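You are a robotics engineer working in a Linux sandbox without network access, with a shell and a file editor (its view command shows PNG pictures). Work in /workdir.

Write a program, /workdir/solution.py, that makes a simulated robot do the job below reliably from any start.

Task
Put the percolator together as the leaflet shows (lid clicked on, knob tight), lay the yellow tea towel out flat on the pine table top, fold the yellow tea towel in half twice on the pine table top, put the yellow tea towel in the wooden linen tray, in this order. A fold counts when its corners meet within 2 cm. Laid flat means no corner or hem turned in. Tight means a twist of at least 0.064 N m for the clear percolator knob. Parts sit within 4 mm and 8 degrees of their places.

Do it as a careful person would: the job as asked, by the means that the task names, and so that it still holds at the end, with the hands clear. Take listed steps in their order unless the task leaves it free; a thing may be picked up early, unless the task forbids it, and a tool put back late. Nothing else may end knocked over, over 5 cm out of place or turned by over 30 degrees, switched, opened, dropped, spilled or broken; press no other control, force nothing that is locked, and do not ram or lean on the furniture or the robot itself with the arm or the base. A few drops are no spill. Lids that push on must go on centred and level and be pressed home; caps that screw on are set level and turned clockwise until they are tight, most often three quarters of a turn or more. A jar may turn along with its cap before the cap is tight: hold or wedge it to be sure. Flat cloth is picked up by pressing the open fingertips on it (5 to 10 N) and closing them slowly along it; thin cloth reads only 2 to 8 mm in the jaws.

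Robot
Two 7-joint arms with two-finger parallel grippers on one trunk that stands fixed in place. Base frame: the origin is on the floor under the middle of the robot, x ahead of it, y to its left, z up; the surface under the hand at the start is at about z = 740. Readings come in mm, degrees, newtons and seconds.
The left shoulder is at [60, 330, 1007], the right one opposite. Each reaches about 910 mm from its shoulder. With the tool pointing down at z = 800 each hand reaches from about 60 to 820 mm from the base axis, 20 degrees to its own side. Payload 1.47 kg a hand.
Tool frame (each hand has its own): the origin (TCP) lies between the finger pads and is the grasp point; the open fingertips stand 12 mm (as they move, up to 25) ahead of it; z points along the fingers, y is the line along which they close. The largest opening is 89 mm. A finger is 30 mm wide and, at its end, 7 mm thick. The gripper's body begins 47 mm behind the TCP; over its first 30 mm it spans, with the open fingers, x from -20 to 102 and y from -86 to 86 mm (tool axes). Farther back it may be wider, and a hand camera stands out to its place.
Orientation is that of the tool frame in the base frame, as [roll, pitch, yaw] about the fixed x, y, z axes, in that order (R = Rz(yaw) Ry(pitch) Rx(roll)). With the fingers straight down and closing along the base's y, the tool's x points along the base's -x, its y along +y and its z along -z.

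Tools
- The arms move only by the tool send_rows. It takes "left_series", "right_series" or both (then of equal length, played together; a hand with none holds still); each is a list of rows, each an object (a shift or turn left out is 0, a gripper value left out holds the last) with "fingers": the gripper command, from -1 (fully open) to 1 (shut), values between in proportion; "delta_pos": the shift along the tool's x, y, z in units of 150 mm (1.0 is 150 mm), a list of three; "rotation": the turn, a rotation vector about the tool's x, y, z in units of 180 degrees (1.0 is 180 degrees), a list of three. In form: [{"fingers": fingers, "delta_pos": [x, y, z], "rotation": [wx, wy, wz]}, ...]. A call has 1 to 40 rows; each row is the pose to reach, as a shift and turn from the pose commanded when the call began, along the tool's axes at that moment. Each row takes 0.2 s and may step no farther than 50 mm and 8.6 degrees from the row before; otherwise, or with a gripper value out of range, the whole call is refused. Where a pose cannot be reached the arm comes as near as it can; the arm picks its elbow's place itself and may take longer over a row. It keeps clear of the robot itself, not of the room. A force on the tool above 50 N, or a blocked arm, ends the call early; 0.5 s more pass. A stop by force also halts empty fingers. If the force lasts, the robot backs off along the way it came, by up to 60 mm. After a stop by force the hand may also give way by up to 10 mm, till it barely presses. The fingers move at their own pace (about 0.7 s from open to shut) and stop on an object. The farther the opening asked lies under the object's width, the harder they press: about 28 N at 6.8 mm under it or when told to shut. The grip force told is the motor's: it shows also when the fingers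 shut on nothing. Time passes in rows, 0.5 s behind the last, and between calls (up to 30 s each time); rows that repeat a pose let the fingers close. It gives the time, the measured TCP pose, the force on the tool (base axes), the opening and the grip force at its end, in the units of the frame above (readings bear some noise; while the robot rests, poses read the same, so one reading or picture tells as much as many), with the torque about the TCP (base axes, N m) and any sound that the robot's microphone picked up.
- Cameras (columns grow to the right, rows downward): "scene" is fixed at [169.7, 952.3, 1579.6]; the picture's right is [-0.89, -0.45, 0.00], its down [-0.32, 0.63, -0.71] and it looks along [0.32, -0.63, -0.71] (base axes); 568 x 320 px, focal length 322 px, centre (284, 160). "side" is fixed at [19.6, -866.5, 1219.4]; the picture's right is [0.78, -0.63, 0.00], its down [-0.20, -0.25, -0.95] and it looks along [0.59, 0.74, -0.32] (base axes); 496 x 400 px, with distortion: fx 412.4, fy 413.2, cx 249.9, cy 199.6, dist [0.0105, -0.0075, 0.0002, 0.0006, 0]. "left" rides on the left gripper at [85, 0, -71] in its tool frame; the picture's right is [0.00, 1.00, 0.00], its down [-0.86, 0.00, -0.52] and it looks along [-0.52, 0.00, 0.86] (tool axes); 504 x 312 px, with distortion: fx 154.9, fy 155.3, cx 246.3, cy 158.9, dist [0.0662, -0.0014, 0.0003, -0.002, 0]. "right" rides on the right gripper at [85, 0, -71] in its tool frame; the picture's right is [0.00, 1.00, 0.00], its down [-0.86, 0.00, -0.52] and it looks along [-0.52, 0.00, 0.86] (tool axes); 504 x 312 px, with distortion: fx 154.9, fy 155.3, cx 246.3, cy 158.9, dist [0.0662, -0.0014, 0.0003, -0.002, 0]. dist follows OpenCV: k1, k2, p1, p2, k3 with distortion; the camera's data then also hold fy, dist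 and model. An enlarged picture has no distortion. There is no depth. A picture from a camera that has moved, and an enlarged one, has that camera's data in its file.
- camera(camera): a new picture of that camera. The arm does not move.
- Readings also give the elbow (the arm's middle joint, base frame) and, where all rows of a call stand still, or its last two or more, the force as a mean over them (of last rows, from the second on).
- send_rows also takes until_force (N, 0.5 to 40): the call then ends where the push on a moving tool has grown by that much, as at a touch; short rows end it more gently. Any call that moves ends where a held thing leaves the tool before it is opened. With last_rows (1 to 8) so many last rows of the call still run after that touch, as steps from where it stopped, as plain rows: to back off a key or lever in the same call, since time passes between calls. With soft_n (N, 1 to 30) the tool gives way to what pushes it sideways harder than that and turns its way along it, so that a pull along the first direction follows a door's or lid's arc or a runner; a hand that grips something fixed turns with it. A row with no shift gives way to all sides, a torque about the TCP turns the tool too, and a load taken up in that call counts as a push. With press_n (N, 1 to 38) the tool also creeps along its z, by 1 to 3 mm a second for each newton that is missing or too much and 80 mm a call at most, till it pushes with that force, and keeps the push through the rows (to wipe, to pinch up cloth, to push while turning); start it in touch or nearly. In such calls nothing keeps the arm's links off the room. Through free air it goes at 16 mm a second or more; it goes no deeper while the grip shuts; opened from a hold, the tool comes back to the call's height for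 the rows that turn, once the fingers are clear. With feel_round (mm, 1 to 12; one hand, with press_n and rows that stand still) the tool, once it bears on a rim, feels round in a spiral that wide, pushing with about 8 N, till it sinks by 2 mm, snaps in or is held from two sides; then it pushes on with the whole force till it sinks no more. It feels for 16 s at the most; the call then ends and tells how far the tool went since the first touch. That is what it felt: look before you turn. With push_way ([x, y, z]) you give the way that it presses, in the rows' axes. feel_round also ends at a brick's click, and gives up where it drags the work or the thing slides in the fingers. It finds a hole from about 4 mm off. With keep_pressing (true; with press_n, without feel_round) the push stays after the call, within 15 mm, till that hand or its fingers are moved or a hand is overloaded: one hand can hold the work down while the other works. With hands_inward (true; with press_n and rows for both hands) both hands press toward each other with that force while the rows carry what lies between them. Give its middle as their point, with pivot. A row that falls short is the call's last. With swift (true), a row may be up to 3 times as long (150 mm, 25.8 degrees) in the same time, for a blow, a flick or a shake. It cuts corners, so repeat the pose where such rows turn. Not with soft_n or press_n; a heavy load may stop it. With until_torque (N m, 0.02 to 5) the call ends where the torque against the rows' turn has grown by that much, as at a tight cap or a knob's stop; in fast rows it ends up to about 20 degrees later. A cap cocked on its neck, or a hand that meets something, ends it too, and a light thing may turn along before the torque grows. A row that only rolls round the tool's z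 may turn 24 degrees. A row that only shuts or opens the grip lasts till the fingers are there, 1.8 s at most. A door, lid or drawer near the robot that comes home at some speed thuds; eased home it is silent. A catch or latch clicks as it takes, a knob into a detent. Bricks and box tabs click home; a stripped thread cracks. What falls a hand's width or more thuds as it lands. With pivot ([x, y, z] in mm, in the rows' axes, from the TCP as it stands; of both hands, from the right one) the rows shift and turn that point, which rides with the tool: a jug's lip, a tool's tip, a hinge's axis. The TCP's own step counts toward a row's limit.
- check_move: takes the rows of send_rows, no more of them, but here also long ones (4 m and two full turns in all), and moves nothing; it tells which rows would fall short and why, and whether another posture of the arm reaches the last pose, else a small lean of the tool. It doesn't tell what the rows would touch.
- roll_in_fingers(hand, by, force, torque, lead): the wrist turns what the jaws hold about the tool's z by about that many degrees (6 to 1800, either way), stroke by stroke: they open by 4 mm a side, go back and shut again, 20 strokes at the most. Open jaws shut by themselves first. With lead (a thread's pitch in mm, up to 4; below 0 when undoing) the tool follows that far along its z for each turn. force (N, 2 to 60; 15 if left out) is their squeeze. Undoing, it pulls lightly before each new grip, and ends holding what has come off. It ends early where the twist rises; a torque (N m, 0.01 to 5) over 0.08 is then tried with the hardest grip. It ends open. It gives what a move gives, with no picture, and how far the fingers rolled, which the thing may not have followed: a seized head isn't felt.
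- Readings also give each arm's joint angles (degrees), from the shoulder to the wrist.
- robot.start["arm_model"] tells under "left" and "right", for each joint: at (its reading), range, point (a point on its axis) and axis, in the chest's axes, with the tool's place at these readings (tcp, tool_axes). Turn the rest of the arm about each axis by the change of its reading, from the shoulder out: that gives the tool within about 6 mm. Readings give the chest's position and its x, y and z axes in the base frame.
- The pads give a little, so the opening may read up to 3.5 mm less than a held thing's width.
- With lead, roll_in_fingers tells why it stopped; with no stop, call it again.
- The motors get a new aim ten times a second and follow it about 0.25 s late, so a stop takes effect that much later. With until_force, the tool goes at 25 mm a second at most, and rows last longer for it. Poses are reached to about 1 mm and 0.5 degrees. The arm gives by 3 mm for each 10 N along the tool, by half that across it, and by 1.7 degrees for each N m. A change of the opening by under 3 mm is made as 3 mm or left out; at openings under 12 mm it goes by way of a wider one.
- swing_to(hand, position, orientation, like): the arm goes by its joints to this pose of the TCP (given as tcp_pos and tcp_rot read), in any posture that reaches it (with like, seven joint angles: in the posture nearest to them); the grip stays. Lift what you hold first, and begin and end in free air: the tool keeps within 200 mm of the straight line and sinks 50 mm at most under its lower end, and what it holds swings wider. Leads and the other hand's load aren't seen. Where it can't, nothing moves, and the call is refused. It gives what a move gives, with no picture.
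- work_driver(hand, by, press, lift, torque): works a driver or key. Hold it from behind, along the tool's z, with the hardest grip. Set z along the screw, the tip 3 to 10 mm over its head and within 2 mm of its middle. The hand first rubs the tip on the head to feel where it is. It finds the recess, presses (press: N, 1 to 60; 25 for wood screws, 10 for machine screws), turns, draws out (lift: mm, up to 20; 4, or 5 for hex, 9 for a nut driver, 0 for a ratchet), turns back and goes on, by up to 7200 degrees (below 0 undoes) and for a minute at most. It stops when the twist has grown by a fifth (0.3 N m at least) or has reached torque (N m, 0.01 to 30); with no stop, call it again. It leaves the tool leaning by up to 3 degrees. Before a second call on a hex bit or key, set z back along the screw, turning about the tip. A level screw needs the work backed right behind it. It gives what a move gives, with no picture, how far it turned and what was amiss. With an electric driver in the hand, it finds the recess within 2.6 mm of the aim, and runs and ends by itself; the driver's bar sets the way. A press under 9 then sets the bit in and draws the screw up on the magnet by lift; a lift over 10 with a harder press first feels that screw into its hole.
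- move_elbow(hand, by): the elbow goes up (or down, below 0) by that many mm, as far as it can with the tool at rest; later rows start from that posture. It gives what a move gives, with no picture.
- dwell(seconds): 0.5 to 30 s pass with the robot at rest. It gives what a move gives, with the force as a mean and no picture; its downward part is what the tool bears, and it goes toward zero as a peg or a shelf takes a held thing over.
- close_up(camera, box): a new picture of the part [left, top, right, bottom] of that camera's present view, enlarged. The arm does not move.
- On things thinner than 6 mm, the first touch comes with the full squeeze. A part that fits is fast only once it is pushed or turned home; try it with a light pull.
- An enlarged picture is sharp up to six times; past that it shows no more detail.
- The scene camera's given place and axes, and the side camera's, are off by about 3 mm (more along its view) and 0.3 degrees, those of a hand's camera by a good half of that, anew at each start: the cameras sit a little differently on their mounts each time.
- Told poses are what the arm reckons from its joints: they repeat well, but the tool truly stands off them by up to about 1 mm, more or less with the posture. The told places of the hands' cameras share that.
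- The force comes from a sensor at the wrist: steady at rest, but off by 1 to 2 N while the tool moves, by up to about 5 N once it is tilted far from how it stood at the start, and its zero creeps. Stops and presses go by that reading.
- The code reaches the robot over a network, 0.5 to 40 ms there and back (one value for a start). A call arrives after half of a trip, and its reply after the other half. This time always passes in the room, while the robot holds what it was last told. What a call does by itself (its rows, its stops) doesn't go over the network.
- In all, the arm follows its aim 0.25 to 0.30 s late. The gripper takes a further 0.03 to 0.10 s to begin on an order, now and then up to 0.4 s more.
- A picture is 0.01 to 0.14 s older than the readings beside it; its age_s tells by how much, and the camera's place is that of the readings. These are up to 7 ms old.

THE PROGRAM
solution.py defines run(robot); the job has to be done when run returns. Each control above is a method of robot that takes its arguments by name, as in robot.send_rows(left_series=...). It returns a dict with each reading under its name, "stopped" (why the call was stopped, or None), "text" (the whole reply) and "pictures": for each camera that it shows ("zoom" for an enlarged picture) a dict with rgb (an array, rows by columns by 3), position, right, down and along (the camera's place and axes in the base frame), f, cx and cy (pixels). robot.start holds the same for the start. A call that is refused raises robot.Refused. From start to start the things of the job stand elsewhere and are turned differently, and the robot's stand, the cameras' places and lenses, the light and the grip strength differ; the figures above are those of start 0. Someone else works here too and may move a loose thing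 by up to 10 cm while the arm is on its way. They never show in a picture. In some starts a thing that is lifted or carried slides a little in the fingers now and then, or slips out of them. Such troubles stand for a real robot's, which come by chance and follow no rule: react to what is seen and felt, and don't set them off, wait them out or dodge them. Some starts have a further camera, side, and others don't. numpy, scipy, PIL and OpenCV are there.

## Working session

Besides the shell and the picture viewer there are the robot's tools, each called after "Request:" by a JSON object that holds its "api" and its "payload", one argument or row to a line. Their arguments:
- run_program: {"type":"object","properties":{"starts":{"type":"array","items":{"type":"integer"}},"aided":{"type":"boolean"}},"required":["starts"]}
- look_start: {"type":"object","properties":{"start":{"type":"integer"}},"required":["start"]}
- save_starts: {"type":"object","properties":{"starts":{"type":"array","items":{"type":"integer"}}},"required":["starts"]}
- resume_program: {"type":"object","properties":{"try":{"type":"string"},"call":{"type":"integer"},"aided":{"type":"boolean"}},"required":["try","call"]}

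Start 0 reads:
t: 0.0
left_tcp_pos: [409.9, 342.2, 1068.1]
left_tcp_rot: [-180.0, 0.0, -180.0]
left_contact_force: [0.0, 0.0, 0.0]
left_ft_torque: [0.0, 0.0, 0.0]
left_finger_gap: 88.9
left_gripper_force: 0.0
left_joint angles: [76.7, -52.1, -49.6, 121.4, -37.2, 96.6, -144.2]
left_elbow: [51.0, 544.0, 1214.1]
right_tcp_pos: [460.9, -37.5, 1031.0]
right_tcp_rot: [180.0, 0.0, -180.0]
right_contact_force: [0.0, 0.0, 0.0]
right_ft_torque: [0.0, 0.0, 0.0]
right_finger_gap: 88.9
right_gripper_force: 0.0
right_joint angles: [24.3, 3.5, 12.2, 102.4, -0.8, 74.3, -143.3]
right_elbow: [118.0, -291.0, 1296.2]
chest position: [0.1, -0.1, 1007.0]
chest axes: [[1.0, 0.0, 0.0], [0.0, 1.0, 0.0], [0.0, 0.0, 1.0]]
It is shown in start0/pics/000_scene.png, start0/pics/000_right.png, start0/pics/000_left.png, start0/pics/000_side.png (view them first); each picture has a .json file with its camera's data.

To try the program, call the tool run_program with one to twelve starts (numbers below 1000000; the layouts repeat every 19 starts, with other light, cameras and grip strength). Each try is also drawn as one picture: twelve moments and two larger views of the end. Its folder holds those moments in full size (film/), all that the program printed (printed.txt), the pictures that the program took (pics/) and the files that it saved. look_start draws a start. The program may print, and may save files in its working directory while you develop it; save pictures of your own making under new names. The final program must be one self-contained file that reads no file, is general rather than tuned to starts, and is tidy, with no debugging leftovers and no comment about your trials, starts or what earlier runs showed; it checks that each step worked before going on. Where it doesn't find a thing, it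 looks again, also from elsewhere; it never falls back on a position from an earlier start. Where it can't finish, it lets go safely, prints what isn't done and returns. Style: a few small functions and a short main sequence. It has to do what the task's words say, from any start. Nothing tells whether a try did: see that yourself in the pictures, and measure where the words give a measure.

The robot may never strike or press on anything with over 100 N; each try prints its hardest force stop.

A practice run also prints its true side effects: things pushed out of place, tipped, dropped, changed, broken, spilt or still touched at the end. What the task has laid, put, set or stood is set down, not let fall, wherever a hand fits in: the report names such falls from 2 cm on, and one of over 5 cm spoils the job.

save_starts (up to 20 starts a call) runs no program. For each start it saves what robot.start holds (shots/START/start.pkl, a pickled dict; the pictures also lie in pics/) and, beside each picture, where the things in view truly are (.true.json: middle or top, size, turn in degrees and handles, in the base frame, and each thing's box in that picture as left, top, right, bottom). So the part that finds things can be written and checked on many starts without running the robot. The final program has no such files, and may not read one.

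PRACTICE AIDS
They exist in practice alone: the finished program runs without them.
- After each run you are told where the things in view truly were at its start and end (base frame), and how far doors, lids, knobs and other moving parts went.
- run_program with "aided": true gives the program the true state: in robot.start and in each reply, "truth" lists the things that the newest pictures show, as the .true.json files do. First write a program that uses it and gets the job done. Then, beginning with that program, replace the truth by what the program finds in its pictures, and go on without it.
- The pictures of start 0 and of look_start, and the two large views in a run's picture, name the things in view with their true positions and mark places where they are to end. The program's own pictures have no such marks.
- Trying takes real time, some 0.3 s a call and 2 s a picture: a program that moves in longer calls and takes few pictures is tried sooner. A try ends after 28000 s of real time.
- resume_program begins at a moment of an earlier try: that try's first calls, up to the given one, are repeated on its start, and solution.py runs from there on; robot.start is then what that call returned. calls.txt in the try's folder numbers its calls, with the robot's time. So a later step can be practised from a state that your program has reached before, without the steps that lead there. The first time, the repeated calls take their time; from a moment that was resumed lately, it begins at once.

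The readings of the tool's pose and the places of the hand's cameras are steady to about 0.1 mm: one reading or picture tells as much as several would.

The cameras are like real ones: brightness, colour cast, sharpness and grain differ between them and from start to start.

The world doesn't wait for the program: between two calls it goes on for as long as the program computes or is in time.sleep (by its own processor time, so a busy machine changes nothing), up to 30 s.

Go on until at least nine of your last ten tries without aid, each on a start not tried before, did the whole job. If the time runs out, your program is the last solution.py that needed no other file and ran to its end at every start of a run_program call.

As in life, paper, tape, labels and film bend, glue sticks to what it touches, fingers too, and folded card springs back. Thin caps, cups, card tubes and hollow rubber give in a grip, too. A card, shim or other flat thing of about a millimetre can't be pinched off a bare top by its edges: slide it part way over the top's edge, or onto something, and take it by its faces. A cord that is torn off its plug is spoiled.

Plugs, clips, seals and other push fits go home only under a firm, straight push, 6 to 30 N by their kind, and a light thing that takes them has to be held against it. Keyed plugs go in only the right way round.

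```bash
cd /workdir; ls -laR . | head -50; cat start0/pics/*.json; nproc; free -g; python3 -V
```

```text
.:
total 16
drwxr-xr-x  4 agent agent 4096 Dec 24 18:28 .
drwxr-xr-x 22 root  root  4096 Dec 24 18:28 ..
drwxr-xr-x  2 agent agent 4096 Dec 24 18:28 pics
drwxr-xr-x  3 agent agent 4096 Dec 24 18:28 start0

./pics:
total 8
drwxr-xr-x 2 agent agent 4096 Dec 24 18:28 .
drwxr-xr-x 4 agent agent 4096 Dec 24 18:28 ..

./start0:
total 12
drwxr-xr-x 3 agent agent 4096 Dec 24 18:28 .
drwxr-xr-x 4 agent agent 4096 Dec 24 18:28 ..
drwxr-xr-x 2 agent agent 4096 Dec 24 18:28 pics

./start0/pics:
total 1172
drwxr-xr-x 2 agent agent   4096 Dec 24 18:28 .
drwxr-xr-x 3 agent agent   4096 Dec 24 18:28 ..
-rw-r--r-- 1 agent agent    269 Jan  1  1970 000_left.json
-rw-r--r-- 1 agent agent 238353 Jan  1  1970 000_left.png
-rw-r--r-- 1 agent agent    270 Jan  1  1970 000_right.json
-rw-r--r-- 1 agent agent 249351 Jan  1  1970 000_right.png
-rw-r--r-- 1 agent agent    197 Jan  1  1970 000_scene.json
-rw-r--r-- 1 agent agent 348113 Jan  1  1970 000_scene.png
-rw-r--r-- 1 agent agent    274 Jan  1  1970 000_side.json
-rw-r--r-- 1 agent agent 333688 Jan  1  1970 000_side.png
{"position": [324.5, 341.6, 1138.2], "right": [0.0001, 1.0, -0.0011], "down": [0.856, 0.0006, 0.5169], "along": [0.5169, -0.001, -0.856], "f": 154.9, "cx": 246.3, "cy": 158.9, "fy": 155.3, "dist": [0.0662, -0.0014, 0.0003, -0.002, 0], "model": "radial", "age_s": 0.049}{"position": [375.8, -37.0, 1101.8], "right": [-0.001, 1.0, -0.0008], "down": [0.856, 0.0012, 0.5169], "along": [0.5169, -0.0002, -0.856], "f": 154.9, "cx": 246.3, "cy": 158.9, "fy": 155.3, "dist": [0.0662, -0.0014, 0.0003, -0.002, 0], "model": "radial", "age_s": 0.048}{"position": [169.7, 952.3, 1579.6], "right": [-0.8924, -0.4513, 0.0], "down": [-0.3196,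 0.6319, -0.7061], "along": [0.3187, -0.6301, -0.7081], "f": 322.0, "cx": 284.0, "cy": 160.0, "age_s": 0.062}{"position": [19.6, -866.5, 1219.4], "right": [0.7786, -0.6276, 0.0], "down": [-0.2012, -0.2496, -0.9472], "along": [0.5944, 0.7375, -0.3206], "f": 412.4, "cx": 249.9, "cy": 199.6, "fy": 413.2, "dist": [0.0105, -0.0075, 0.0002, 0.0006, 0], "model": "radial", "age_s": 0.089}2
               total        used        free      shared  buff/cache   available
Mem:               3           0           3           0           0           3
Swap:              0           0           0
Python 3.13.15
```

View /workdir/start0/pics/000_scene.png

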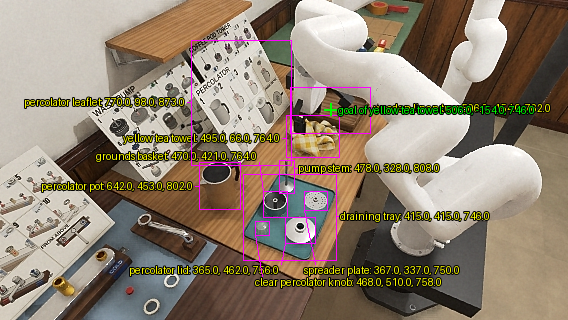

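View /workdir/start0/pics/000_right.png

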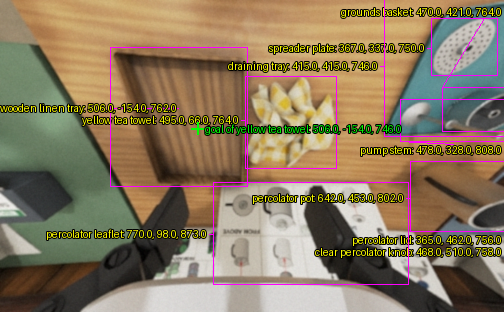

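View /workdir/start0/pics/000_left.png

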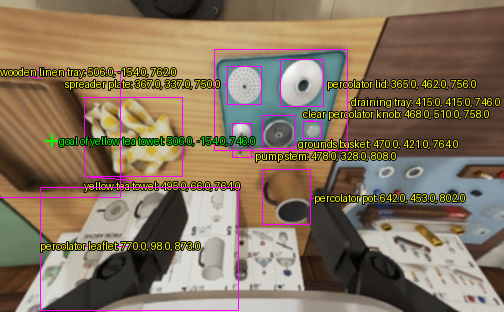

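View /workdir/start0/pics/000_side.png

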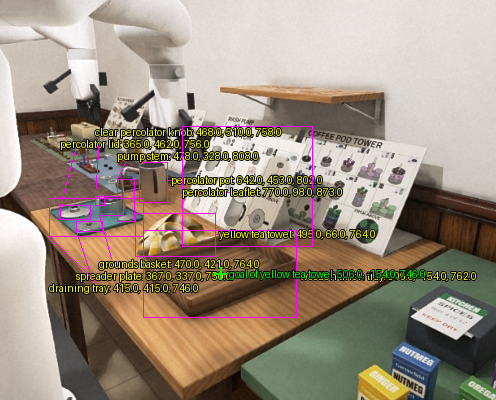

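Request:
{"api": "save_starts", "payload": {
  "starts": [0,1,2,3,4,5,6,7,8,9,10,11,12,13,14,15,16,17,18,19]
}}

```text
shots/0: start.pkl, pics/000_scene.true.json, pics/000_right.true.json, pics/000_left.true.json, pics/000_side.true.json
shots/1: start.pkl, pics/000_scene.true.json, pics/000_right.true.json, pics/000_left.true.json, pics/000_side.true.json
shots/2: start.pkl, pics/000_scene.true.json, pics/000_right.true.json, pics/000_left.true.json, pics/000_side.true.json
shots/3: start.pkl, pics/000_scene.true.json, pics/000_right.true.json, pics/000_left.true.json, pics/000_side.true.json
shots/4: start.pkl, pics/000_scene.true.json, pics/000_right.true.json, pics/000_left.true.json, pics/000_side.true.json
shots/5: start.pkl, pics/000_scene.true.json, pics/000_right.true.json, pics/000_left.true.json, pics/000_side.true.json
shots/6: start.pkl, pics/000_scene.true.json, pics/000_right.true.json, pics/000_left.true.json, pics/000_side.true.json
shots/7: start.pkl, pics/000_scene.true.json, pics/000_right.true.json, pics/000_left.true.json, pics/000_side.true.json
shots/8: start.pkl, pics/000_scene.true.json, pics/000_right.true.json, pics/000_left.true.json, pics/000_side.true.json
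shots/9: start.pkl, pics/000_scene.true.json, pics/000_right.true.json, pics/000_left.true.json, pics/000_side.true.json
shots/10: start.pkl, pics/000_scene.true.json, pics/000_right.true.json, pics/000_left.true.json, pics/000_side.true.json
shots/11: start.pkl, pics/000_scene.true.json, pics/000_right.true.json, pics/000_left.true.json, pics/000_side.true.json
shots/12: start.pkl, pics/000_scene.true.json, pics/000_right.true.json, pics/000_left.true.json, pics/000_side.true.json
shots/13: start.pkl, pics/000_scene.true.json, pics/000_right.true.json, pics/000_left.true.json, pics/000_side.true.json
shots/14: start.pkl, pics/000_scene.true.json, pics/000_right.true.json, pics/000_left.true.json, pics/000_side.true.json
shots/15: start.pkl, pics/000_scene.true.json, pics/000_right.true.json, pics/000_left.true.json, pics/000_side.true.json
shots/16: start.pkl, pics/000_scene.true.json, pics/000_right.true.json, pics/000_left.true.json, pics/000_side.true.json
shots/17: start.pkl, pics/000_scene.true.json, pics/000_right.true.json, pics/000_left.true.json, pics/000_side.true.json
shots/18: start.pkl, pics/000_scene.true.json, pics/000_right.true.json, pics/000_left.true.json, pics/000_side.true.json
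shots/19: start.pkl, pics/000_scene.true.json, pics/000_right.true.json, pics/000_left.true.json, pics/000_side.true.json
```

```bash
cd /workdir; ls shots/0 shots/0/pics shots/1/pics; cat shots/0/pics/000_scene.true.json; echo; python3 -c "
import pickle,numpy as np
d=pickle.load(open('shots/0/start.pkl','rb'))
def show(d,ind=0):
    for k,v in d.items():
        if isinstance(v,dict):
            print(' '*ind,k); show(v,ind+2)
        elif isinstance(v,np.ndarray): print(' '*ind,k,v.shape,v.dtype)
        else: print(' '*ind,k,v)
show(d)
"; pip list 2>/dev/null
```

```text
shots/0:
pics
start.pkl

shots/0/pics:
000_left.json
000_left.png
000_left.true.json
000_right.json
000_right.png
000_right.true.json
000_scene.json
000_scene.png
000_scene.true.json
000_side.json
000_side.png
000_side.true.json

shots/1/pics:
000_left.json
000_left.png
000_left.true.json
000_right.json
000_right.png
000_right.true.json
000_scene.json
000_scene.png
000_scene.true.json
000_side.json
000_side.png
000_side.true.json
{"time_s": 0.0, "things": [{"name": "percolator pot", "centre": [642.0, 453.0, 802.0], "size": [145.0, 92.0, 125.0], "yaw": -110.0, "tilt": 0, "foot_top_z": [740.0, 865.0], "box": [199, 162, 240, 209]}, {"name": "pump stem", "centre": [478.0, 328.0, 808.0], "size": [50.0, 50.0, 128.0], "yaw": -87.0, "tilt": 0, "foot_top_z": [744.0, 872.0], "box": [279, 160, 294, 193]}, {"name": "grounds basket", "centre": [470.0, 421.0, 764.0], "size": [73.0, 73.0, 40.0], "yaw": -87.0, "tilt": 0, "foot_top_z": [744.0, 784.0], "box": [263, 191, 287, 217]}, {"name": "spreader plate", "centre": [367.0, 337.0, 750.0], "size": [75.0, 75.0, 12.0], "yaw": -87.0, "tilt": 0, "foot_top_z": [744.0, 756.0], "box": [304, 191, 327, 210]}, {"name": "percolator lid", "centre": [365.0, 462.0, 756.0], "size":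 [90.0, 90.0, 25.0], "yaw": -87.0, "tilt": 0, "foot_top_z": [744.0, 769.0], "box": [285, 217, 315, 243]}, {"name": "clear percolator knob", "centre": [468.0, 510.0, 758.0], "size": [41.0, 41.0, 29.0], "yaw": -87.0, "tilt": 0, "foot_top_z": [744.0, 773.0], "box": [255, 221, 269, 235]}, {"name": "yellow tea towel", "centre": [495.0, 66.0, 764.0], "corners": [[411.0, -12.0, 741.0], [576.0, -43.0, 741.0], [548.0, 146.0, 759.0], [444.0, 146.0, 743.0]], "top_z": 828.0, "own_corners": [[411.0, -12.0, 741.0], [472.0, 118.0, 741.0], [432.0, 136.0, 741.0], [576.0, -43.0, 741.0]], "lies_open": 0.21, "box": [286, 115, 339, 157]}, {"name": "pine table top", "top": [670.0, 98.0, 740.0], "size": [995.0, 810.0], "yaw": 90.0}, {"name": "linen box", "top": [506.0, -154.0, 746.0], "size": [213.0, 273.0], "yaw": -92.0}, {"name": "wooden linen tray", "centre": [506.0, -154.0, 762.0], "size": [225.0, 285.0, 45.0], "yaw": -92.0, "tilt": 0, "foot_top_z": [740.0, 785.0], "box": [290, 87, 370, 133]}, {"name": "draining tray", "centre": [415.0, 415.0, 746.0], "size": [270.0, 210.0, 12.0], "yaw": -87.0, "tilt": 0, "foot_top_z": [740.0, 752.0], "box": [243, 174, 336, 260]}, {"name": "percolator leaflet", "centre": [770.0, 98.0, 873.0], "size": [420.0, 193.0, 265.0], "yaw": -90.0, "tilt": 0, "foot_top_z": [740.0, 1005.0], "box": [191, 40, 291, 165]}]}
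 stopped None
 text t: 0.0
left_tcp_pos: [409.9, 342.2, 1068.1]
left_tcp_rot: [-180.0, 0.0, -180.0]
left_contact_force: [0.0, 0.0, 0.0]
left_ft_torque: [0.0, 0.0, 0.0]
left_finger_gap: 88.9
left_gripper_force: 0.0
left_joint angles: [76.7, -52.1, -49.6, 121.4, -37.2, 96.6, -144.2]
left_elbow: [51.0, 544.0, 1214.1]
right_tcp_pos: [460.9, -37.5, 1031.0]
right_tcp_rot: [180.0, 0.0, -180.0]
right_contact_force: [0.0, 0.0, 0.0]
right_ft_torque: [0.0, 0.0, 0.0]
right_finger_gap: 88.9
right_gripper_force: 0.0
right_joint angles: [24.3, 3.5, 12.2, 102.4, -0.8, 74.3, -143.3]
right_elbow: [118.0, -291.0, 1296.2]
chest position: [0.1, -0.1, 1007.0]
chest axes: [[1.0, 0.0, 0.0], [0.0, 1.0, 0.0], [0.0, 0.0, 1.0]]
 t 0.0
 left_tcp_pos [409.9, 342.2, 1068.1]
 left_tcp_rot [-180.0, 0.0, -180.0]
 left_contact_force [0.0, 0.0, 0.0]
 left_ft_torque [0.0, 0.0, 0.0]
 left_finger_gap 88.9
 left_gripper_force 0.0
 left_joint angles [76.7, -52.1, -49.6, 121.4, -37.2, 96.6, -144.2]
 left_elbow [51.0, 544.0, 1214.1]
 right_tcp_pos [460.9, -37.5, 1031.0]
 right_tcp_rot [180.0, 0.0, -180.0]
 right_contact_force [0.0, 0.0, 0.0]
 right_ft_torque [0.0, 0.0, 0.0]
 right_finger_gap 88.9
 right_gripper_force 0.0
 right_joint angles [24.3, 3.5, 12.2, 102.4, -0.8, 74.3, -143.3]
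 right_elbow [118.0, -291.0, 1296.2]
 chest position [0.1, -0.1, 1007.0]
 chest axes [[1.0, 0.0, 0.0], [0.0, 1.0, 0.0], [0.0, 0.0, 1.0]]
 pictures
   scene
     position (3,) float64
     right (3,) float64
     down (3,) float64
     along (3,) float64
     f 322.0
     cx 284.0
     cy 160.0
     age_s 0.062
     rgb (320, 568, 3) uint8
   right
     position (3,) float64
     right (3,) float64
     down (3,) float64
     along (3,) float64
     f 154.9
     cx 246.3
     cy 158.9
     fy 155.3
     dist (5,) float64
     model radial
     age_s 0.048
     rgb (312, 504, 3) uint8
   left
     position (3,) float64
     right (3,) float64
     down (3,) float64
     along (3,) float64
     f 154.9
     cx 246.3
     cy 158.9
     fy 155.3
     dist (5,) float64
     model radial
     age_s 0.049
     rgb (312, 504, 3) uint8
   side
     position (3,) float64
     right (3,) float64
     down (3,) float64
     along (3,) float64
     f 412.4
     cx 249.9
     cy 199.6
     fy 413.2
     dist (5,) float64
     model radial
     age_s 0.089
     rgb (400, 496, 3) uint8
 arm_model
   left
     at [76.68, -52.06, -49.64, 121.41, -37.19, 96.6, -144.22]
     range [[-175.0, 175.0], [-116.0, 118.0], [-175.0, 175.0], [-3.0, 181.0], [-175.0, 175.0], [-95.0, 178.0], [-175.0, 175.0]]
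     point [[60.0, 330.0, 0.0], [60.0, 330.0, 0.0], [6.8, 554.9, 180.2], [50.5, 543.7, 207.0], [348.2, 387.0, 307.8], [348.2, 387.0, 307.8], [409.8, 342.5, 210.8]]
     axis [[0.0, 0.0, -1.0], [0.9731, 0.2303, 0.0], [0.1816, -0.7674, -0.6149], [0.5222, 0.6051, -0.601], [-0.8058, 0.5808, -0.1154], [0.5848, 0.8112, -0.0007], [0.0, 0.0008, 1.0]]
     slides [False, False, False, False, False, False, False]
     tcp [409.8, 342.4, 61.0]
     tool_axes [[-1.0, 0.0002, 0.0], [0.0002, 1.0, -0.0008], [0.0, -0.0008, -1.0]]
   right
     at [24.34, 3.47, 12.18, 102.37, -0.77, 74.26, -143.35]
     range [[-175.0, 175.0], [-116.0, 118.0], [-175.0, 175.0], [-3.0, 181.0], [-175.0, 175.0], [-95.0, 178.0], [-175.0, 175.0]]
     point [[60.0, -330.0, 0.0], [60.0, -330.0, 0.0], [76.1, -322.7, 292.5], [118.3, -291.5, 289.4], [400.0, -82.7, 270.9], [400.0, -82.7, 270.9], [460.9, -37.3, 173.9]]
     axis [[0.0, 0.0, 1.0], [-0.4121, 0.9111, 0.0], [0.0551, 0.0249, 0.9982], [-0.5947, 0.8039, 0.0128], [0.7716, 0.5752, -0.2716], [-0.5977, 0.8018, -0.0001], [-0.0002, -0.0003, -1.0]]
     slides [False, False, False, False, False, False, False]
     tcp [460.9, -37.4, 24.1]
     tool_axes [[-1.0, -0.0009, 0.0002], [-0.0009, 1.0, -0.0003], [-0.0002, -0.0003, -1.0]]
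```

```bash
cd /workdir; python3 -c "
import pickle,numpy as np,json,glob
for s in range(20):
    d=pickle.load(open(f'shots/{s}/start.pkl','rb'))
    print('=====',s,list(d['pictures']),d['left_tcp_pos'],d['left_tcp_rot'],d['right_tcp_pos'],d['right_tcp_rot'],d['chest position'],d['pictures']['scene']['position'],d['pictures']['scene']['f'],d['pictures']['scene']['rgb'].shape,d['pictures']['left']['f'],d['pictures']['left']['rgb'].shape)
    T={}
    for f in glob.glob(f'shots/{s}/pics/*.true.json'):
        for t in json.load(open(f))['things']: T[t['name']]=t
    for n,t in T.items():
        print('  ',n,{k:v for k,v in t.items() if k not in('name','box','tilt','corners')})
" > truth_all.txt; head -c 16000 truth_all.txt; python3 -c "import scipy,cv2,PIL;print(scipy.__version__,cv2.__version__)"; python3 -c "import matplotlib"; python3 -c "import mujoco"; which gcc g++
```

```text
===== 0 ['scene', 'right', 'left', 'side'] [409.9, 342.2, 1068.1] [-180.0, 0.0, -180.0] [460.9, -37.5, 1031.0] [180.0, 0.0, -180.0] [0.1, -0.1, 1007.0] [ 169.7  952.3 1579.6] 322.0 (320, 568, 3) 154.9 (312, 504, 3)
   percolator pot {'centre': [642.0, 453.0, 802.0], 'size': [145.0, 92.0, 125.0], 'yaw': -110.0, 'foot_top_z': [740.0, 865.0]}
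   pump stem {'centre': [478.0, 328.0, 808.0], 'size': [50.0, 50.0, 128.0], 'yaw': -87.0, 'foot_top_z': [744.0, 872.0]}
   grounds basket {'centre': [470.0, 421.0, 764.0], 'size': [73.0, 73.0, 40.0], 'yaw': -87.0, 'foot_top_z': [744.0, 784.0]}
   spreader plate {'centre': [367.0, 337.0, 750.0], 'size': [75.0, 75.0, 12.0], 'yaw': -87.0, 'foot_top_z': [744.0, 756.0]}
   percolator lid {'centre': [365.0, 462.0, 756.0], 'size': [90.0, 90.0, 25.0], 'yaw': -87.0, 'foot_top_z': [744.0, 769.0]}
   clear percolator knob {'centre': [468.0, 510.0, 758.0], 'size': [41.0, 41.0, 29.0], 'yaw': -87.0, 'foot_top_z': [744.0, 773.0]}
   yellow tea towel {'centre': [495.0, 66.0, 764.0], 'top_z': 828.0, 'own_corners': [[411.0, -12.0, 741.0], [472.0, 118.0, 741.0], [432.0, 136.0, 741.0], [576.0, -43.0, 741.0]], 'lies_open': 0.21}
   pine table top {'top': [670.0, 98.0, 740.0], 'size': [995.0, 810.0], 'yaw': 90.0}
   linen box {'top': [506.0, -154.0, 746.0], 'size': [213.0, 273.0], 'yaw': -92.0}
   wooden linen tray {'centre': [506.0, -154.0, 762.0], 'size': [225.0, 285.0, 45.0], 'yaw': -92.0, 'foot_top_z': [740.0, 785.0]}
   draining tray {'centre': [415.0, 415.0, 746.0], 'size': [270.0, 210.0, 12.0], 'yaw': -87.0, 'foot_top_z': [740.0, 752.0]}
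   percolator leaflet {'centre': [770.0, 98.0, 873.0], 'size': [420.0, 193.0, 265.0], 'yaw': -90.0, 'foot_top_z': [740.0, 1005.0]}
===== 1 ['scene', 'right', 'left', 'side'] [409.6, 386.7, 1072.5] [-180.0, -0.1, -180.0] [462.2, -23.5, 1062.1] [180.0, 0.1, -179.9] [-0.1, -0.1, 1006.9] [-519.2 1296.5 1976.3] 439.6 (320, 568, 3) 154.9 (312, 504, 3)
   percolator pot {'centre': [595.0, 433.0, 802.0], 'size': [145.0, 92.0, 125.0], 'yaw': -15.0, 'foot_top_z': [740.0, 865.0]}
   pump stem {'centre': [396.0, 311.0, 808.0], 'size': [50.0, 50.0, 128.0], 'yaw': -94.0, 'foot_top_z': [744.0, 872.0]}
   grounds basket {'centre': [398.0, 404.0, 764.0], 'size': [73.0, 73.0, 40.0], 'yaw': -94.0, 'foot_top_z': [744.0, 784.0]}
   spreader plate {'centre': [287.0, 333.0, 750.0], 'size': [75.0, 75.0, 12.0], 'yaw': -94.0, 'foot_top_z': [744.0, 756.0]}
   percolator lid {'centre': [298.0, 458.0, 756.0], 'size': [90.0, 90.0, 25.0], 'yaw': -94.0, 'foot_top_z': [744.0, 769.0]}
   clear percolator knob {'centre': [407.0, 493.0, 758.0], 'size': [41.0, 41.0, 29.0], 'yaw': -94.0, 'foot_top_z': [744.0, 773.0]}
   yellow tea towel {'centre': [445.0, 68.0, 768.0], 'top_z': 823.0, 'own_corners': [[354.0, 23.0, 741.0], [444.0, 116.0, 741.0], [386.0, 158.0, 741.0], [504.0, -56.0, 741.0]], 'lies_open': 0.21}
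   linen box {'top': [448.0, -256.0, 746.0], 'size': [213.0, 273.0], 'yaw': -82.0}
   percolator leaflet {'centre': [660.0, 111.0, 873.0], 'size': [420.0, 193.0, 265.0], 'yaw': -95.0, 'foot_top_z': [740.0, 1005.0]}
   draining tray {'centre': [343.0, 405.0, 746.0], 'size': [270.0, 210.0, 12.0], 'yaw': -94.0, 'foot_top_z': [740.0, 752.0]}
   wooden linen tray {'centre': [448.0, -256.0, 762.0], 'size': [225.0, 285.0, 45.0], 'yaw': -82.0, 'foot_top_z': [740.0, 785.0]}
===== 2 ['scene', 'right', 'left', 'side'] [417.8, 199.1, 1083.2] [-180.0, 0.0, -179.9] [376.7, -107.0, 1118.2] [-180.0, 0.0, -179.9] [0.1, 0.0, 1007.1] [ 112.3 -971.  1497.1] 439.6 (320, 568, 3) 154.9 (312, 504, 3)
   percolator pot {'centre': [570.0, 303.0, 802.0], 'size': [145.0, 92.0, 125.0], 'yaw': 85.0, 'foot_top_z': [740.0, 865.0]}
   pump stem {'centre': [438.0, 140.0, 808.0], 'size': [50.0, 50.0, 128.0], 'yaw': -85.0, 'foot_top_z': [744.0, 872.0]}
   grounds basket {'centre': [427.0, 232.0, 764.0], 'size': [73.0, 73.0, 40.0], 'yaw': -85.0, 'foot_top_z': [744.0, 784.0]}
   spreader plate {'centre': [327.0, 146.0, 750.0], 'size': [75.0, 75.0, 12.0], 'yaw': -85.0, 'foot_top_z': [744.0, 756.0]}
   percolator lid {'centre': [321.0, 271.0, 756.0], 'size': [90.0, 90.0, 25.0], 'yaw': -85.0, 'foot_top_z': [744.0, 769.0]}
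   clear percolator knob {'centre': [423.0, 321.0, 758.0], 'size': [41.0, 41.0, 29.0], 'yaw': -85.0, 'foot_top_z': [744.0, 773.0]}
   yellow tea towel {'centre': [436.0, -98.0, 770.0], 'top_z': 823.0, 'own_corners': [[349.0, -153.0, 741.0], [428.0, -42.0, 741.0], [373.0, -4.0, 741.0], [545.0, -186.0, 781.0]], 'lies_open': 0.19}
   pine table top {'top': [620.0, -52.0, 740.0], 'size': [995.0, 810.0], 'yaw': 90.0}
   linen box {'top': [427.0, -305.0, 746.0], 'size': [213.0, 273.0], 'yaw': -66.0}
   draining tray {'centre': [373.0, 225.0, 746.0], 'size': [270.0, 210.0, 12.0], 'yaw': -85.0, 'foot_top_z': [740.0, 752.0]}
   wooden linen tray {'centre': [427.0, -305.0, 762.0], 'size': [225.0, 285.0, 45.0], 'yaw': -66.0, 'foot_top_z': [740.0, 785.0]}
===== 3 ['scene', 'right', 'left', 'side'] [341.2, 193.1, 1124.2] [-179.9, 0.1, -180.0] [388.2, -53.7, 1131.2] [180.0, 0.0, -180.0] [0.2, 0.2, 1006.9] [ 922.6 -723.7 1798.4] 255.0 (320, 568, 3) 154.9 (312, 504, 3)
   percolator pot {'centre': [641.0, 378.0, 802.0], 'size': [145.0, 92.0, 125.0], 'yaw': 130.0, 'foot_top_z': [740.0, 865.0]}
   pump stem {'centre': [479.0, 236.0, 808.0], 'size': [50.0, 50.0, 128.0], 'yaw': -80.0, 'foot_top_z': [744.0, 872.0]}
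   grounds basket {'centre': [460.0, 328.0, 764.0], 'size': [73.0, 73.0, 40.0], 'yaw': -80.0, 'foot_top_z': [744.0, 784.0]}
   spreader plate {'centre': [368.0, 232.0, 750.0], 'size': [75.0, 75.0, 12.0], 'yaw': -80.0, 'foot_top_z': [744.0, 756.0]}
   percolator lid {'centre': [350.0, 356.0, 756.0], 'size': [90.0, 90.0, 25.0], 'yaw': -80.0, 'foot_top_z': [744.0, 769.0]}
   clear percolator knob {'centre': [448.0, 416.0, 758.0], 'size': [41.0, 41.0, 29.0], 'yaw': -80.0, 'foot_top_z': [744.0, 773.0]}
   yellow tea towel {'centre': [508.0, -11.0, 766.0], 'top_z': 844.0, 'own_corners': [[423.0, -80.0, 741.0], [499.0, 39.0, 741.0], [454.0, 68.0, 761.0], [606.0, -95.0, 741.0]], 'lies_open': 0.2}
   pine table top {'top': [670.0, -2.0, 740.0], 'size': [995.0, 810.0], 'yaw': 90.0}
   linen box {'top': [453.0, -307.0, 746.0], 'size': [213.0, 273.0], 'yaw': -97.0}
   draining tray {'centre': [406.0, 315.0, 746.0], 'size': [270.0, 210.0, 12.0], 'yaw': -80.0, 'foot_top_z': [740.0, 752.0]}
===== 4 ['scene', 'right', 'left', 'side'] [414.3, 206.2, 1095.0] [-180.0, 0.0, -180.0] [451.8, -100.4, 1033.9] [180.0, 0.0, -180.0] [-0.0, 0.1, 1006.9] [ 790.6  782.6 1762.4] 429.2 (320, 568, 3) 154.9 (312, 504, 3)
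   percolator pot {'centre': [597.0, 314.0, 802.0], 'size': [145.0, 92.0, 125.0], 'yaw': -53.0, 'foot_top_z': [740.0, 865.0]}
   pump stem {'centre': [441.0, 218.0, 808.0], 'size': [50.0, 50.0, 128.0], 'yaw': -92.0, 'foot_top_z': [744.0, 872.0]}
   grounds basket {'centre': [442.0, 311.0, 764.0], 'size': [73.0, 73.0, 40.0], 'yaw': -92.0, 'foot_top_z': [744.0, 784.0]}
   spreader plate {'centre': [332.0, 237.0, 750.0], 'size': [75.0, 75.0, 12.0], 'yaw': -92.0, 'foot_top_z': [744.0, 756.0]}
   percolator lid {'centre': [341.0, 362.0, 756.0], 'size': [90.0, 90.0, 25.0], 'yaw': -92.0, 'foot_top_z': [744.0, 769.0]}
   clear percolator knob {'centre': [448.0, 400.0, 758.0], 'size': [41.0, 41.0, 29.0], 'yaw': -92.0, 'foot_top_z': [744.0, 773.0]}
   yellow tea towel {'centre': [431.0, -59.0, 765.0], 'top_z': 823.0, 'own_corners': [[345.0, -129.0, 741.0], [420.0, 2.0, 741.0], [378.0, 32.0, 744.0], [528.0, -143.0, 741.0]], 'lies_open': 0.2}
   pine table top {'top': [670.0, -2.0, 740.0], 'size': [995.0, 810.0], 'yaw': 90.0}
   linen box {'top': [485.0, -324.0, 746.0], 'size': [213.0, 273.0], 'yaw': -85.0}
   wooden linen tray {'centre': [485.0, -324.0, 762.0], 'size': [225.0, 285.0, 45.0], 'yaw': -85.0, 'foot_top_z': [740.0, 785.0]}
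   draining tray {'centre': [387.0, 310.0, 746.0], 'size': [270.0, 210.0, 12.0], 'yaw': -92.0, 'foot_top_z': [740.0, 752.0]}
   percolator leaflet {'centre': [766.0, -23.0, 873.0], 'size': [420.0, 193.0, 265.0], 'yaw': -91.0, 'foot_top_z': [740.0, 1005.0]}
===== 5 ['scene', 'right', 'left', 'side'] [445.3, 496.9, 1121.1] [180.0, 0.1, 180.0] [462.6, 1.0, 1088.8] [180.0, 0.0, -179.9] [0.1, -0.1, 1006.9] [ 810.6 1235.6 1907.3] 439.6 (320, 568, 3) 154.9 (312, 504, 3)
   percolator pot {'centre': [557.0, 432.0, 802.0], 'size': [145.0, 92.0, 125.0], 'yaw': 156.0, 'foot_top_z': [740.0, 865.0]}
   pump stem {'centre': [402.0, 332.0, 808.0], 'size': [50.0, 50.0, 128.0], 'yaw': -88.0, 'foot_top_z': [744.0, 872.0]}
   grounds basket {'centre': [396.0, 425.0, 764.0], 'size': [73.0, 73.0, 40.0], 'yaw': -88.0, 'foot_top_z': [744.0, 784.0]}
   spreader plate {'centre': [291.0, 343.0, 750.0], 'size': [75.0, 75.0, 12.0], 'yaw': -88.0, 'foot_top_z': [744.0, 756.0]}
   percolator lid {'centre': [291.0, 468.0, 756.0], 'size': [90.0, 90.0, 25.0], 'yaw': -88.0, 'foot_top_z': [744.0, 769.0]}
   clear percolator knob {'centre': [395.0, 514.0, 758.0], 'size': [41.0, 41.0, 29.0], 'yaw': -88.0, 'foot_top_z': [744.0, 773.0]}
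   yellow tea towel {'centre': [452.0, 87.0, 769.0], 'top_z': 840.0, 'own_corners': [[370.0, 15.0, 741.0], [440.0, 128.0, 741.0], [395.0, 168.0, 741.0], [536.0, 1.0, 741.0]], 'lies_open': 0.19}
   pine table top {'top': [620.0, 98.0, 740.0], 'size': [995.0, 810.0], 'yaw': 90.0}
   linen box {'top': [436.0, -236.0, 746.0], 'size': [213.0, 273.0], 'yaw': -94.0}
   percolator leaflet {'centre': [714.0, 105.0, 873.0], 'size': [420.0, 193.0, 265.0], 'yaw': -89.0, 'foot_top_z': [740.0, 1005.0]}
   draining tray {'centre': [341.0, 420.0, 746.0], 'size': [270.0, 210.0, 12.0], 'yaw': -88.0, 'foot_top_z': [740.0, 752.0]}
   wooden linen tray {'centre': [436.0, -236.0, 762.0], 'size': [225.0, 285.0, 45.0], 'yaw': -94.0, 'foot_top_z': [740.0, 785.0]}
   swivel spout {'centre': [650.0, 655.0, 792.0], 'size': [38.0, 198.0, 72.0], 'yaw': -90.0, 'foot_top_z': [756.0, 828.0]}
===== 6 ['scene', 'right', 'left', 'side'] [424.3, 185.4, 1066.1] [180.0, 0.0, 180.0] [380.2, -93.9, 1085.3] [180.0, 0.0, 180.0] [0.2, -0.1, 1007.0] [ 782.7  801.9 2147.7] 439.6 (320, 568, 3) 154.9 (312, 504, 3)
   percolator pot {'centre': [581.0, 331.0, 802.0], 'size': [145.0, 92.0, 125.0], 'yaw': 137.0, 'foot_top_z': [740.0, 865.0]}
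   pump stem {'centre': [401.0, 176.0, 808.0], 'size': [50.0, 50.0, 128.0], 'yaw': -89.0, 'foot_top_z': [744.0, 872.0]}
   grounds basket {'centre': [397.0, 269.0, 764.0], 'size': [73.0, 73.0, 40.0], 'yaw': -89.0, 'foot_top_z': [744.0, 784.0]}
   spreader plate {'centre': [291.0, 190.0, 750.0], 'size': [75.0, 75.0, 12.0], 'yaw': -89.0, 'foot_top_z': [744.0, 756.0]}
   percolator lid {'centre': [294.0, 315.0, 756.0], 'size': [90.0, 90.0, 25.0], 'yaw': -89.0, 'foot_top_z': [744.0, 769.0]}
   clear percolator knob {'centre': [400.0, 358.0, 758.0], 'size': [41.0, 41.0, 29.0], 'yaw': -89.0, 'foot_top_z': [744.0, 773.0]}
   yellow tea towel {'centre': [452.0, -98.0, 767.0], 'top_z': 825.0, 'own_corners': [[369.0, -162.0, 741.0], [423.0, -44.0, 741.0], [389.0, -29.0, 741.0], [539.0, -188.0, 741.0]], 'lies_open': 0.2}
   pine table top {'top': [620.0, -52.0, 740.0], 'size': [995.0, 810.0], 'yaw': 90.0}
   linen box {'top': [396.0, -347.0, 746.0], 'size': [213.0, 273.0], 'yaw': -86.0}
   draining tray {'centre': [343.0, 265.0, 746.0], 'size': [270.0, 210.0, 12.0], 'yaw': -89.0, 'foot_top_z': [740.0, 752.0]}
   percolator leaflet {'centre': [687.0, -55.0, 873.0], 'size': [420.0, 193.0, 265.0], 'yaw': -92.0, 'foot_top_z': [740.0, 1005.0]}
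   wooden linen tray {'centre': [396.0, -347.0, 762.0], 'size': [225.0, 285.0, 45.0], 'yaw': -86.0, 'foot_top_z': [740.0, 785.0]}
===== 7 ['scene', 'right', 'left', 'side'] [395.2, 242.4, 1062.5] [-180.0, 0.2, -179.8] [383.1, -79.4, 1063.7] [-179.9, -0.1, -179.9] [-0.0, 0.0, 1007.1] [ 886.8  718.1 1765.8] 439.6 (320, 568, 3) 154.9 (312, 504, 3)
   percolator pot {'centre': [583.0, 284.0, 802.0], 'size': [145.0, 92.0, 125.0], 'yaw': 156.0, 'foot_top_z': [740.0, 865.0]}
   pump stem {'centre': [394.0, 192.0, 808.0], 'size': [50.0, 50.0, 128.0], 'yaw': -94.0, 'foot_top_z': [744.0, 872.0]}
   grounds basket {'centre': [398.0, 285.0, 764.0], 'size': [73.0, 73.0, 40.0], 'yaw': -94.0, 'foot_top_z': [744.0, 784.0]}
   spreader plate {'centre': [286.0, 215.0, 750.0], 'size': [75.0, 75.0, 12.0], 'yaw': -94.0, 'foot_top_z': [744.0, 756.0]}
   percolator lid {'centre': [299.0, 340.0, 756.0], 'size': [90.0, 90.0, 25.0], 'yaw': -94.0, 'foot_top_z': [744.0, 769.0]}
   clear percolator knob {'centre': [408.0, 374.0, 758.0], 'size': [41.0, 41.0, 29.0], 'yaw': -94.0, 'foot_top_z': [744.0, 773.0]}
   yellow tea towel {'centre': [450.0, -7.0, 768.0], 'top_z': 832.0, 'own_corners': [[366.0, -70.0, 741.0], [448.0, 29.0, 741.0], [396.0, 70.0, 741.0], [527.0, -123.0, 741.0]], 'lies_open': 0.2}
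   pine table top {'top': [620.0, -2.0, 740.0], 'size': [995.0, 810.0], 'yaw': 90.0}
   linen box {'top': [399.0, -338.0, 746.0], 'size': [213.0, 273.0], 'yaw': -98.0}
   draining tray {'centre': [343.0, 286.0, 746.0], 'size': [270.0, 210.0, 12.0], 'yaw': -94.0, 'foot_top_z': [740.0, 752.0]}
   percolator leaflet {'centre': [697.0, -21.0, 873.0], 'size': [420.0, 193.0, 265.0], 'yaw': -93.0, 'foot_top_z': [740.0, 1005.0]}
   wooden linen tray {'centre': [399.0, -338.0, 762.0], 'size': [225.0, 285.0, 45.0], 'yaw': -98.0, 'foot_top_z': [740.0, 785.0]}
===== 8 ['scene', 'right', 'left', 'side'] [395.9, 239.2, 1058.1] [-180.0, 0.0, -179.9] [376.0, -110.3, 1082.9] [-180.0, 0.0, -180.0] [0.3, 0.0, 1007.0] [ 860.3  888.3 1600.3] 439.6 (320, 568, 3) 154.9 (312, 504, 3)
   percolator pot {'centre': [560.0, 366.0, 802.0], 'size': [145.0, 92.0, 125.0], 'yaw': 5.0, 'foot_top_z': [740.0, 865.0]}
   pump stem {'centre': [394.0, 219.0, 808.0], 'size': [50.0, 50.0, 128.0], 'yaw': -92.0, 'foot_top_z': [744.0, 872.0]}
   grounds basket {'centre': [395.0, 312.0, 764.0], 'size': [73.0, 73.0, 40.0], 'yaw': -92.0, 'foot_top_z': [744.0, 784.0]}
   spreader plate {'centre': [285.0, 238.0, 750.0], 'size': [75.0, 75.0, 12.0], 'yaw': -92.0, 'foot_top_z': [744.0, 756.0]}
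   percolator lid {'centre': [294.0, 363.0, 756.0], 'size': [90.0, 90.0, 25.0], 'yaw': -92.0, 'foot_top_z': [744.0, 769.0]}
   clear percolator knob {'centre': [402.0, 401.0, 758.0], 'size': [41.0, 41.0, 29.0], 'yaw': -92.0, 'foot_top_z': [744.0, 773.0]}
   yellow tea towel {'centre': [485.0, 4.0, 765.0], 'top_z': 833.0, 'own_corners': [[389.0, -63.0, 741.0], [478.0, 45.0, 741.0], [429.0, 83.0, 741.0], [545.0, -134.0, 741.0]], 'lies_open': 0.23}
   pine table top {'top': [620.0, -2.0, 740.0], 'size': [995.0, 810.0], 'yaw': 90.0}
   linen box {'top': [447.0, -363.0, 746.0], 'size': [213.0, 273.0], 'yaw': -91.0}
   draining tray {'centre': [340.0, 311.0, 746.0], 'size': [270.0, 210.0, 12.0], 'yaw': -92.0, 'foot_top_z': [740.0, 752.0]}
   percolator leaflet {'centre': [690.0, -3.0, 873.0], 'size': [420.0, 193.0, 265.0], 'yaw': -86.0, 'foot_top_z': [740.0, 1005.0]}
   wooden linen tray {'centre': [447.0, -363.0, 762.0], 'size': [225.0, 285.0, 45.0], 'yaw': -91.0, 'foot_top_z': [740.0, 785.0]}
===== 9 ['scene', 'right', 'left', 'side'] [445.5, 345.4, 1068.3] [-180.0, 0.0, -179.9] [386.6, -59.7, 1086.9] [180.0, 0.0, -179.9] [0.1, -0.2, 1007.0] [ 633.  1652.9 1867.4] 439.6 (320, 568, 3) 154.9 (312, 504, 3)
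   percolator pot {'centre': [585.0, 344.0, 802.0], 'size': [145.0, 92.0, 125.0], 'yaw': 6.0, 'foot_top_z': [740.0, 865.0]}
   pump stem {'centre': [401.0, 196.0, 808.0], 'size': [50.0, 50.0, 128.0], 'yaw': -99.0, 'foot_top_z': [744.0, 872.0]}
   grounds basket {'centre': [413.0, 288.0, 764.0], 'size': [73.0, 73.0, 40.0], 'yaw': -99.0, 'foot_top_z': [744.0, 784.0]}
   spreader plate {'centre': [295.0, 229.0, 750.0], 'size': [75.0, 75.0, 12.0], 'yaw': -99.0, 'foot_top_z': [744.0, 756.0]}
   percolator lid {'centre': [319.0, 351.0, 756.0], 'size': [90.0, 90.0, 25.0], 'yaw': -99.0, 'foot_top_z': [744.0, 769.0]}
   clear percolator knob {'centre': [430.0, 376.0, 758.0], 'size': [41.0, 41.0, 29.0], 'yaw1.16.1 4.12.0Traceback (most recent call last):
  File "<string>", line 1, in <module>
    import matplotlib
ModuleNotFoundError: No module named 'matplotlib'
which: no gcc in (/usr/local/sbin:/usr/local/bin:/usr/sbin:/usr/bin:/sbin:/bin)
which: no g++ in (/usr/local/sbin:/usr/local/bin:/usr/sbin:/usr/bin:/sbin:/bin)
```

```bash
cd /workdir; python3 -c "
from PIL import Image
for k in range(2):
    W=Image.new('RGB',(568*3,320*4))
    for i in range(10):
        s=k*10+i
        W.paste(Image.open(f'shots/{s}/pics/000_scene.png').convert('RGB'),((i%3)*568,(i//3)*320))
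    W.save(f'm{k}.png')
"
```

```text
(no output)
```

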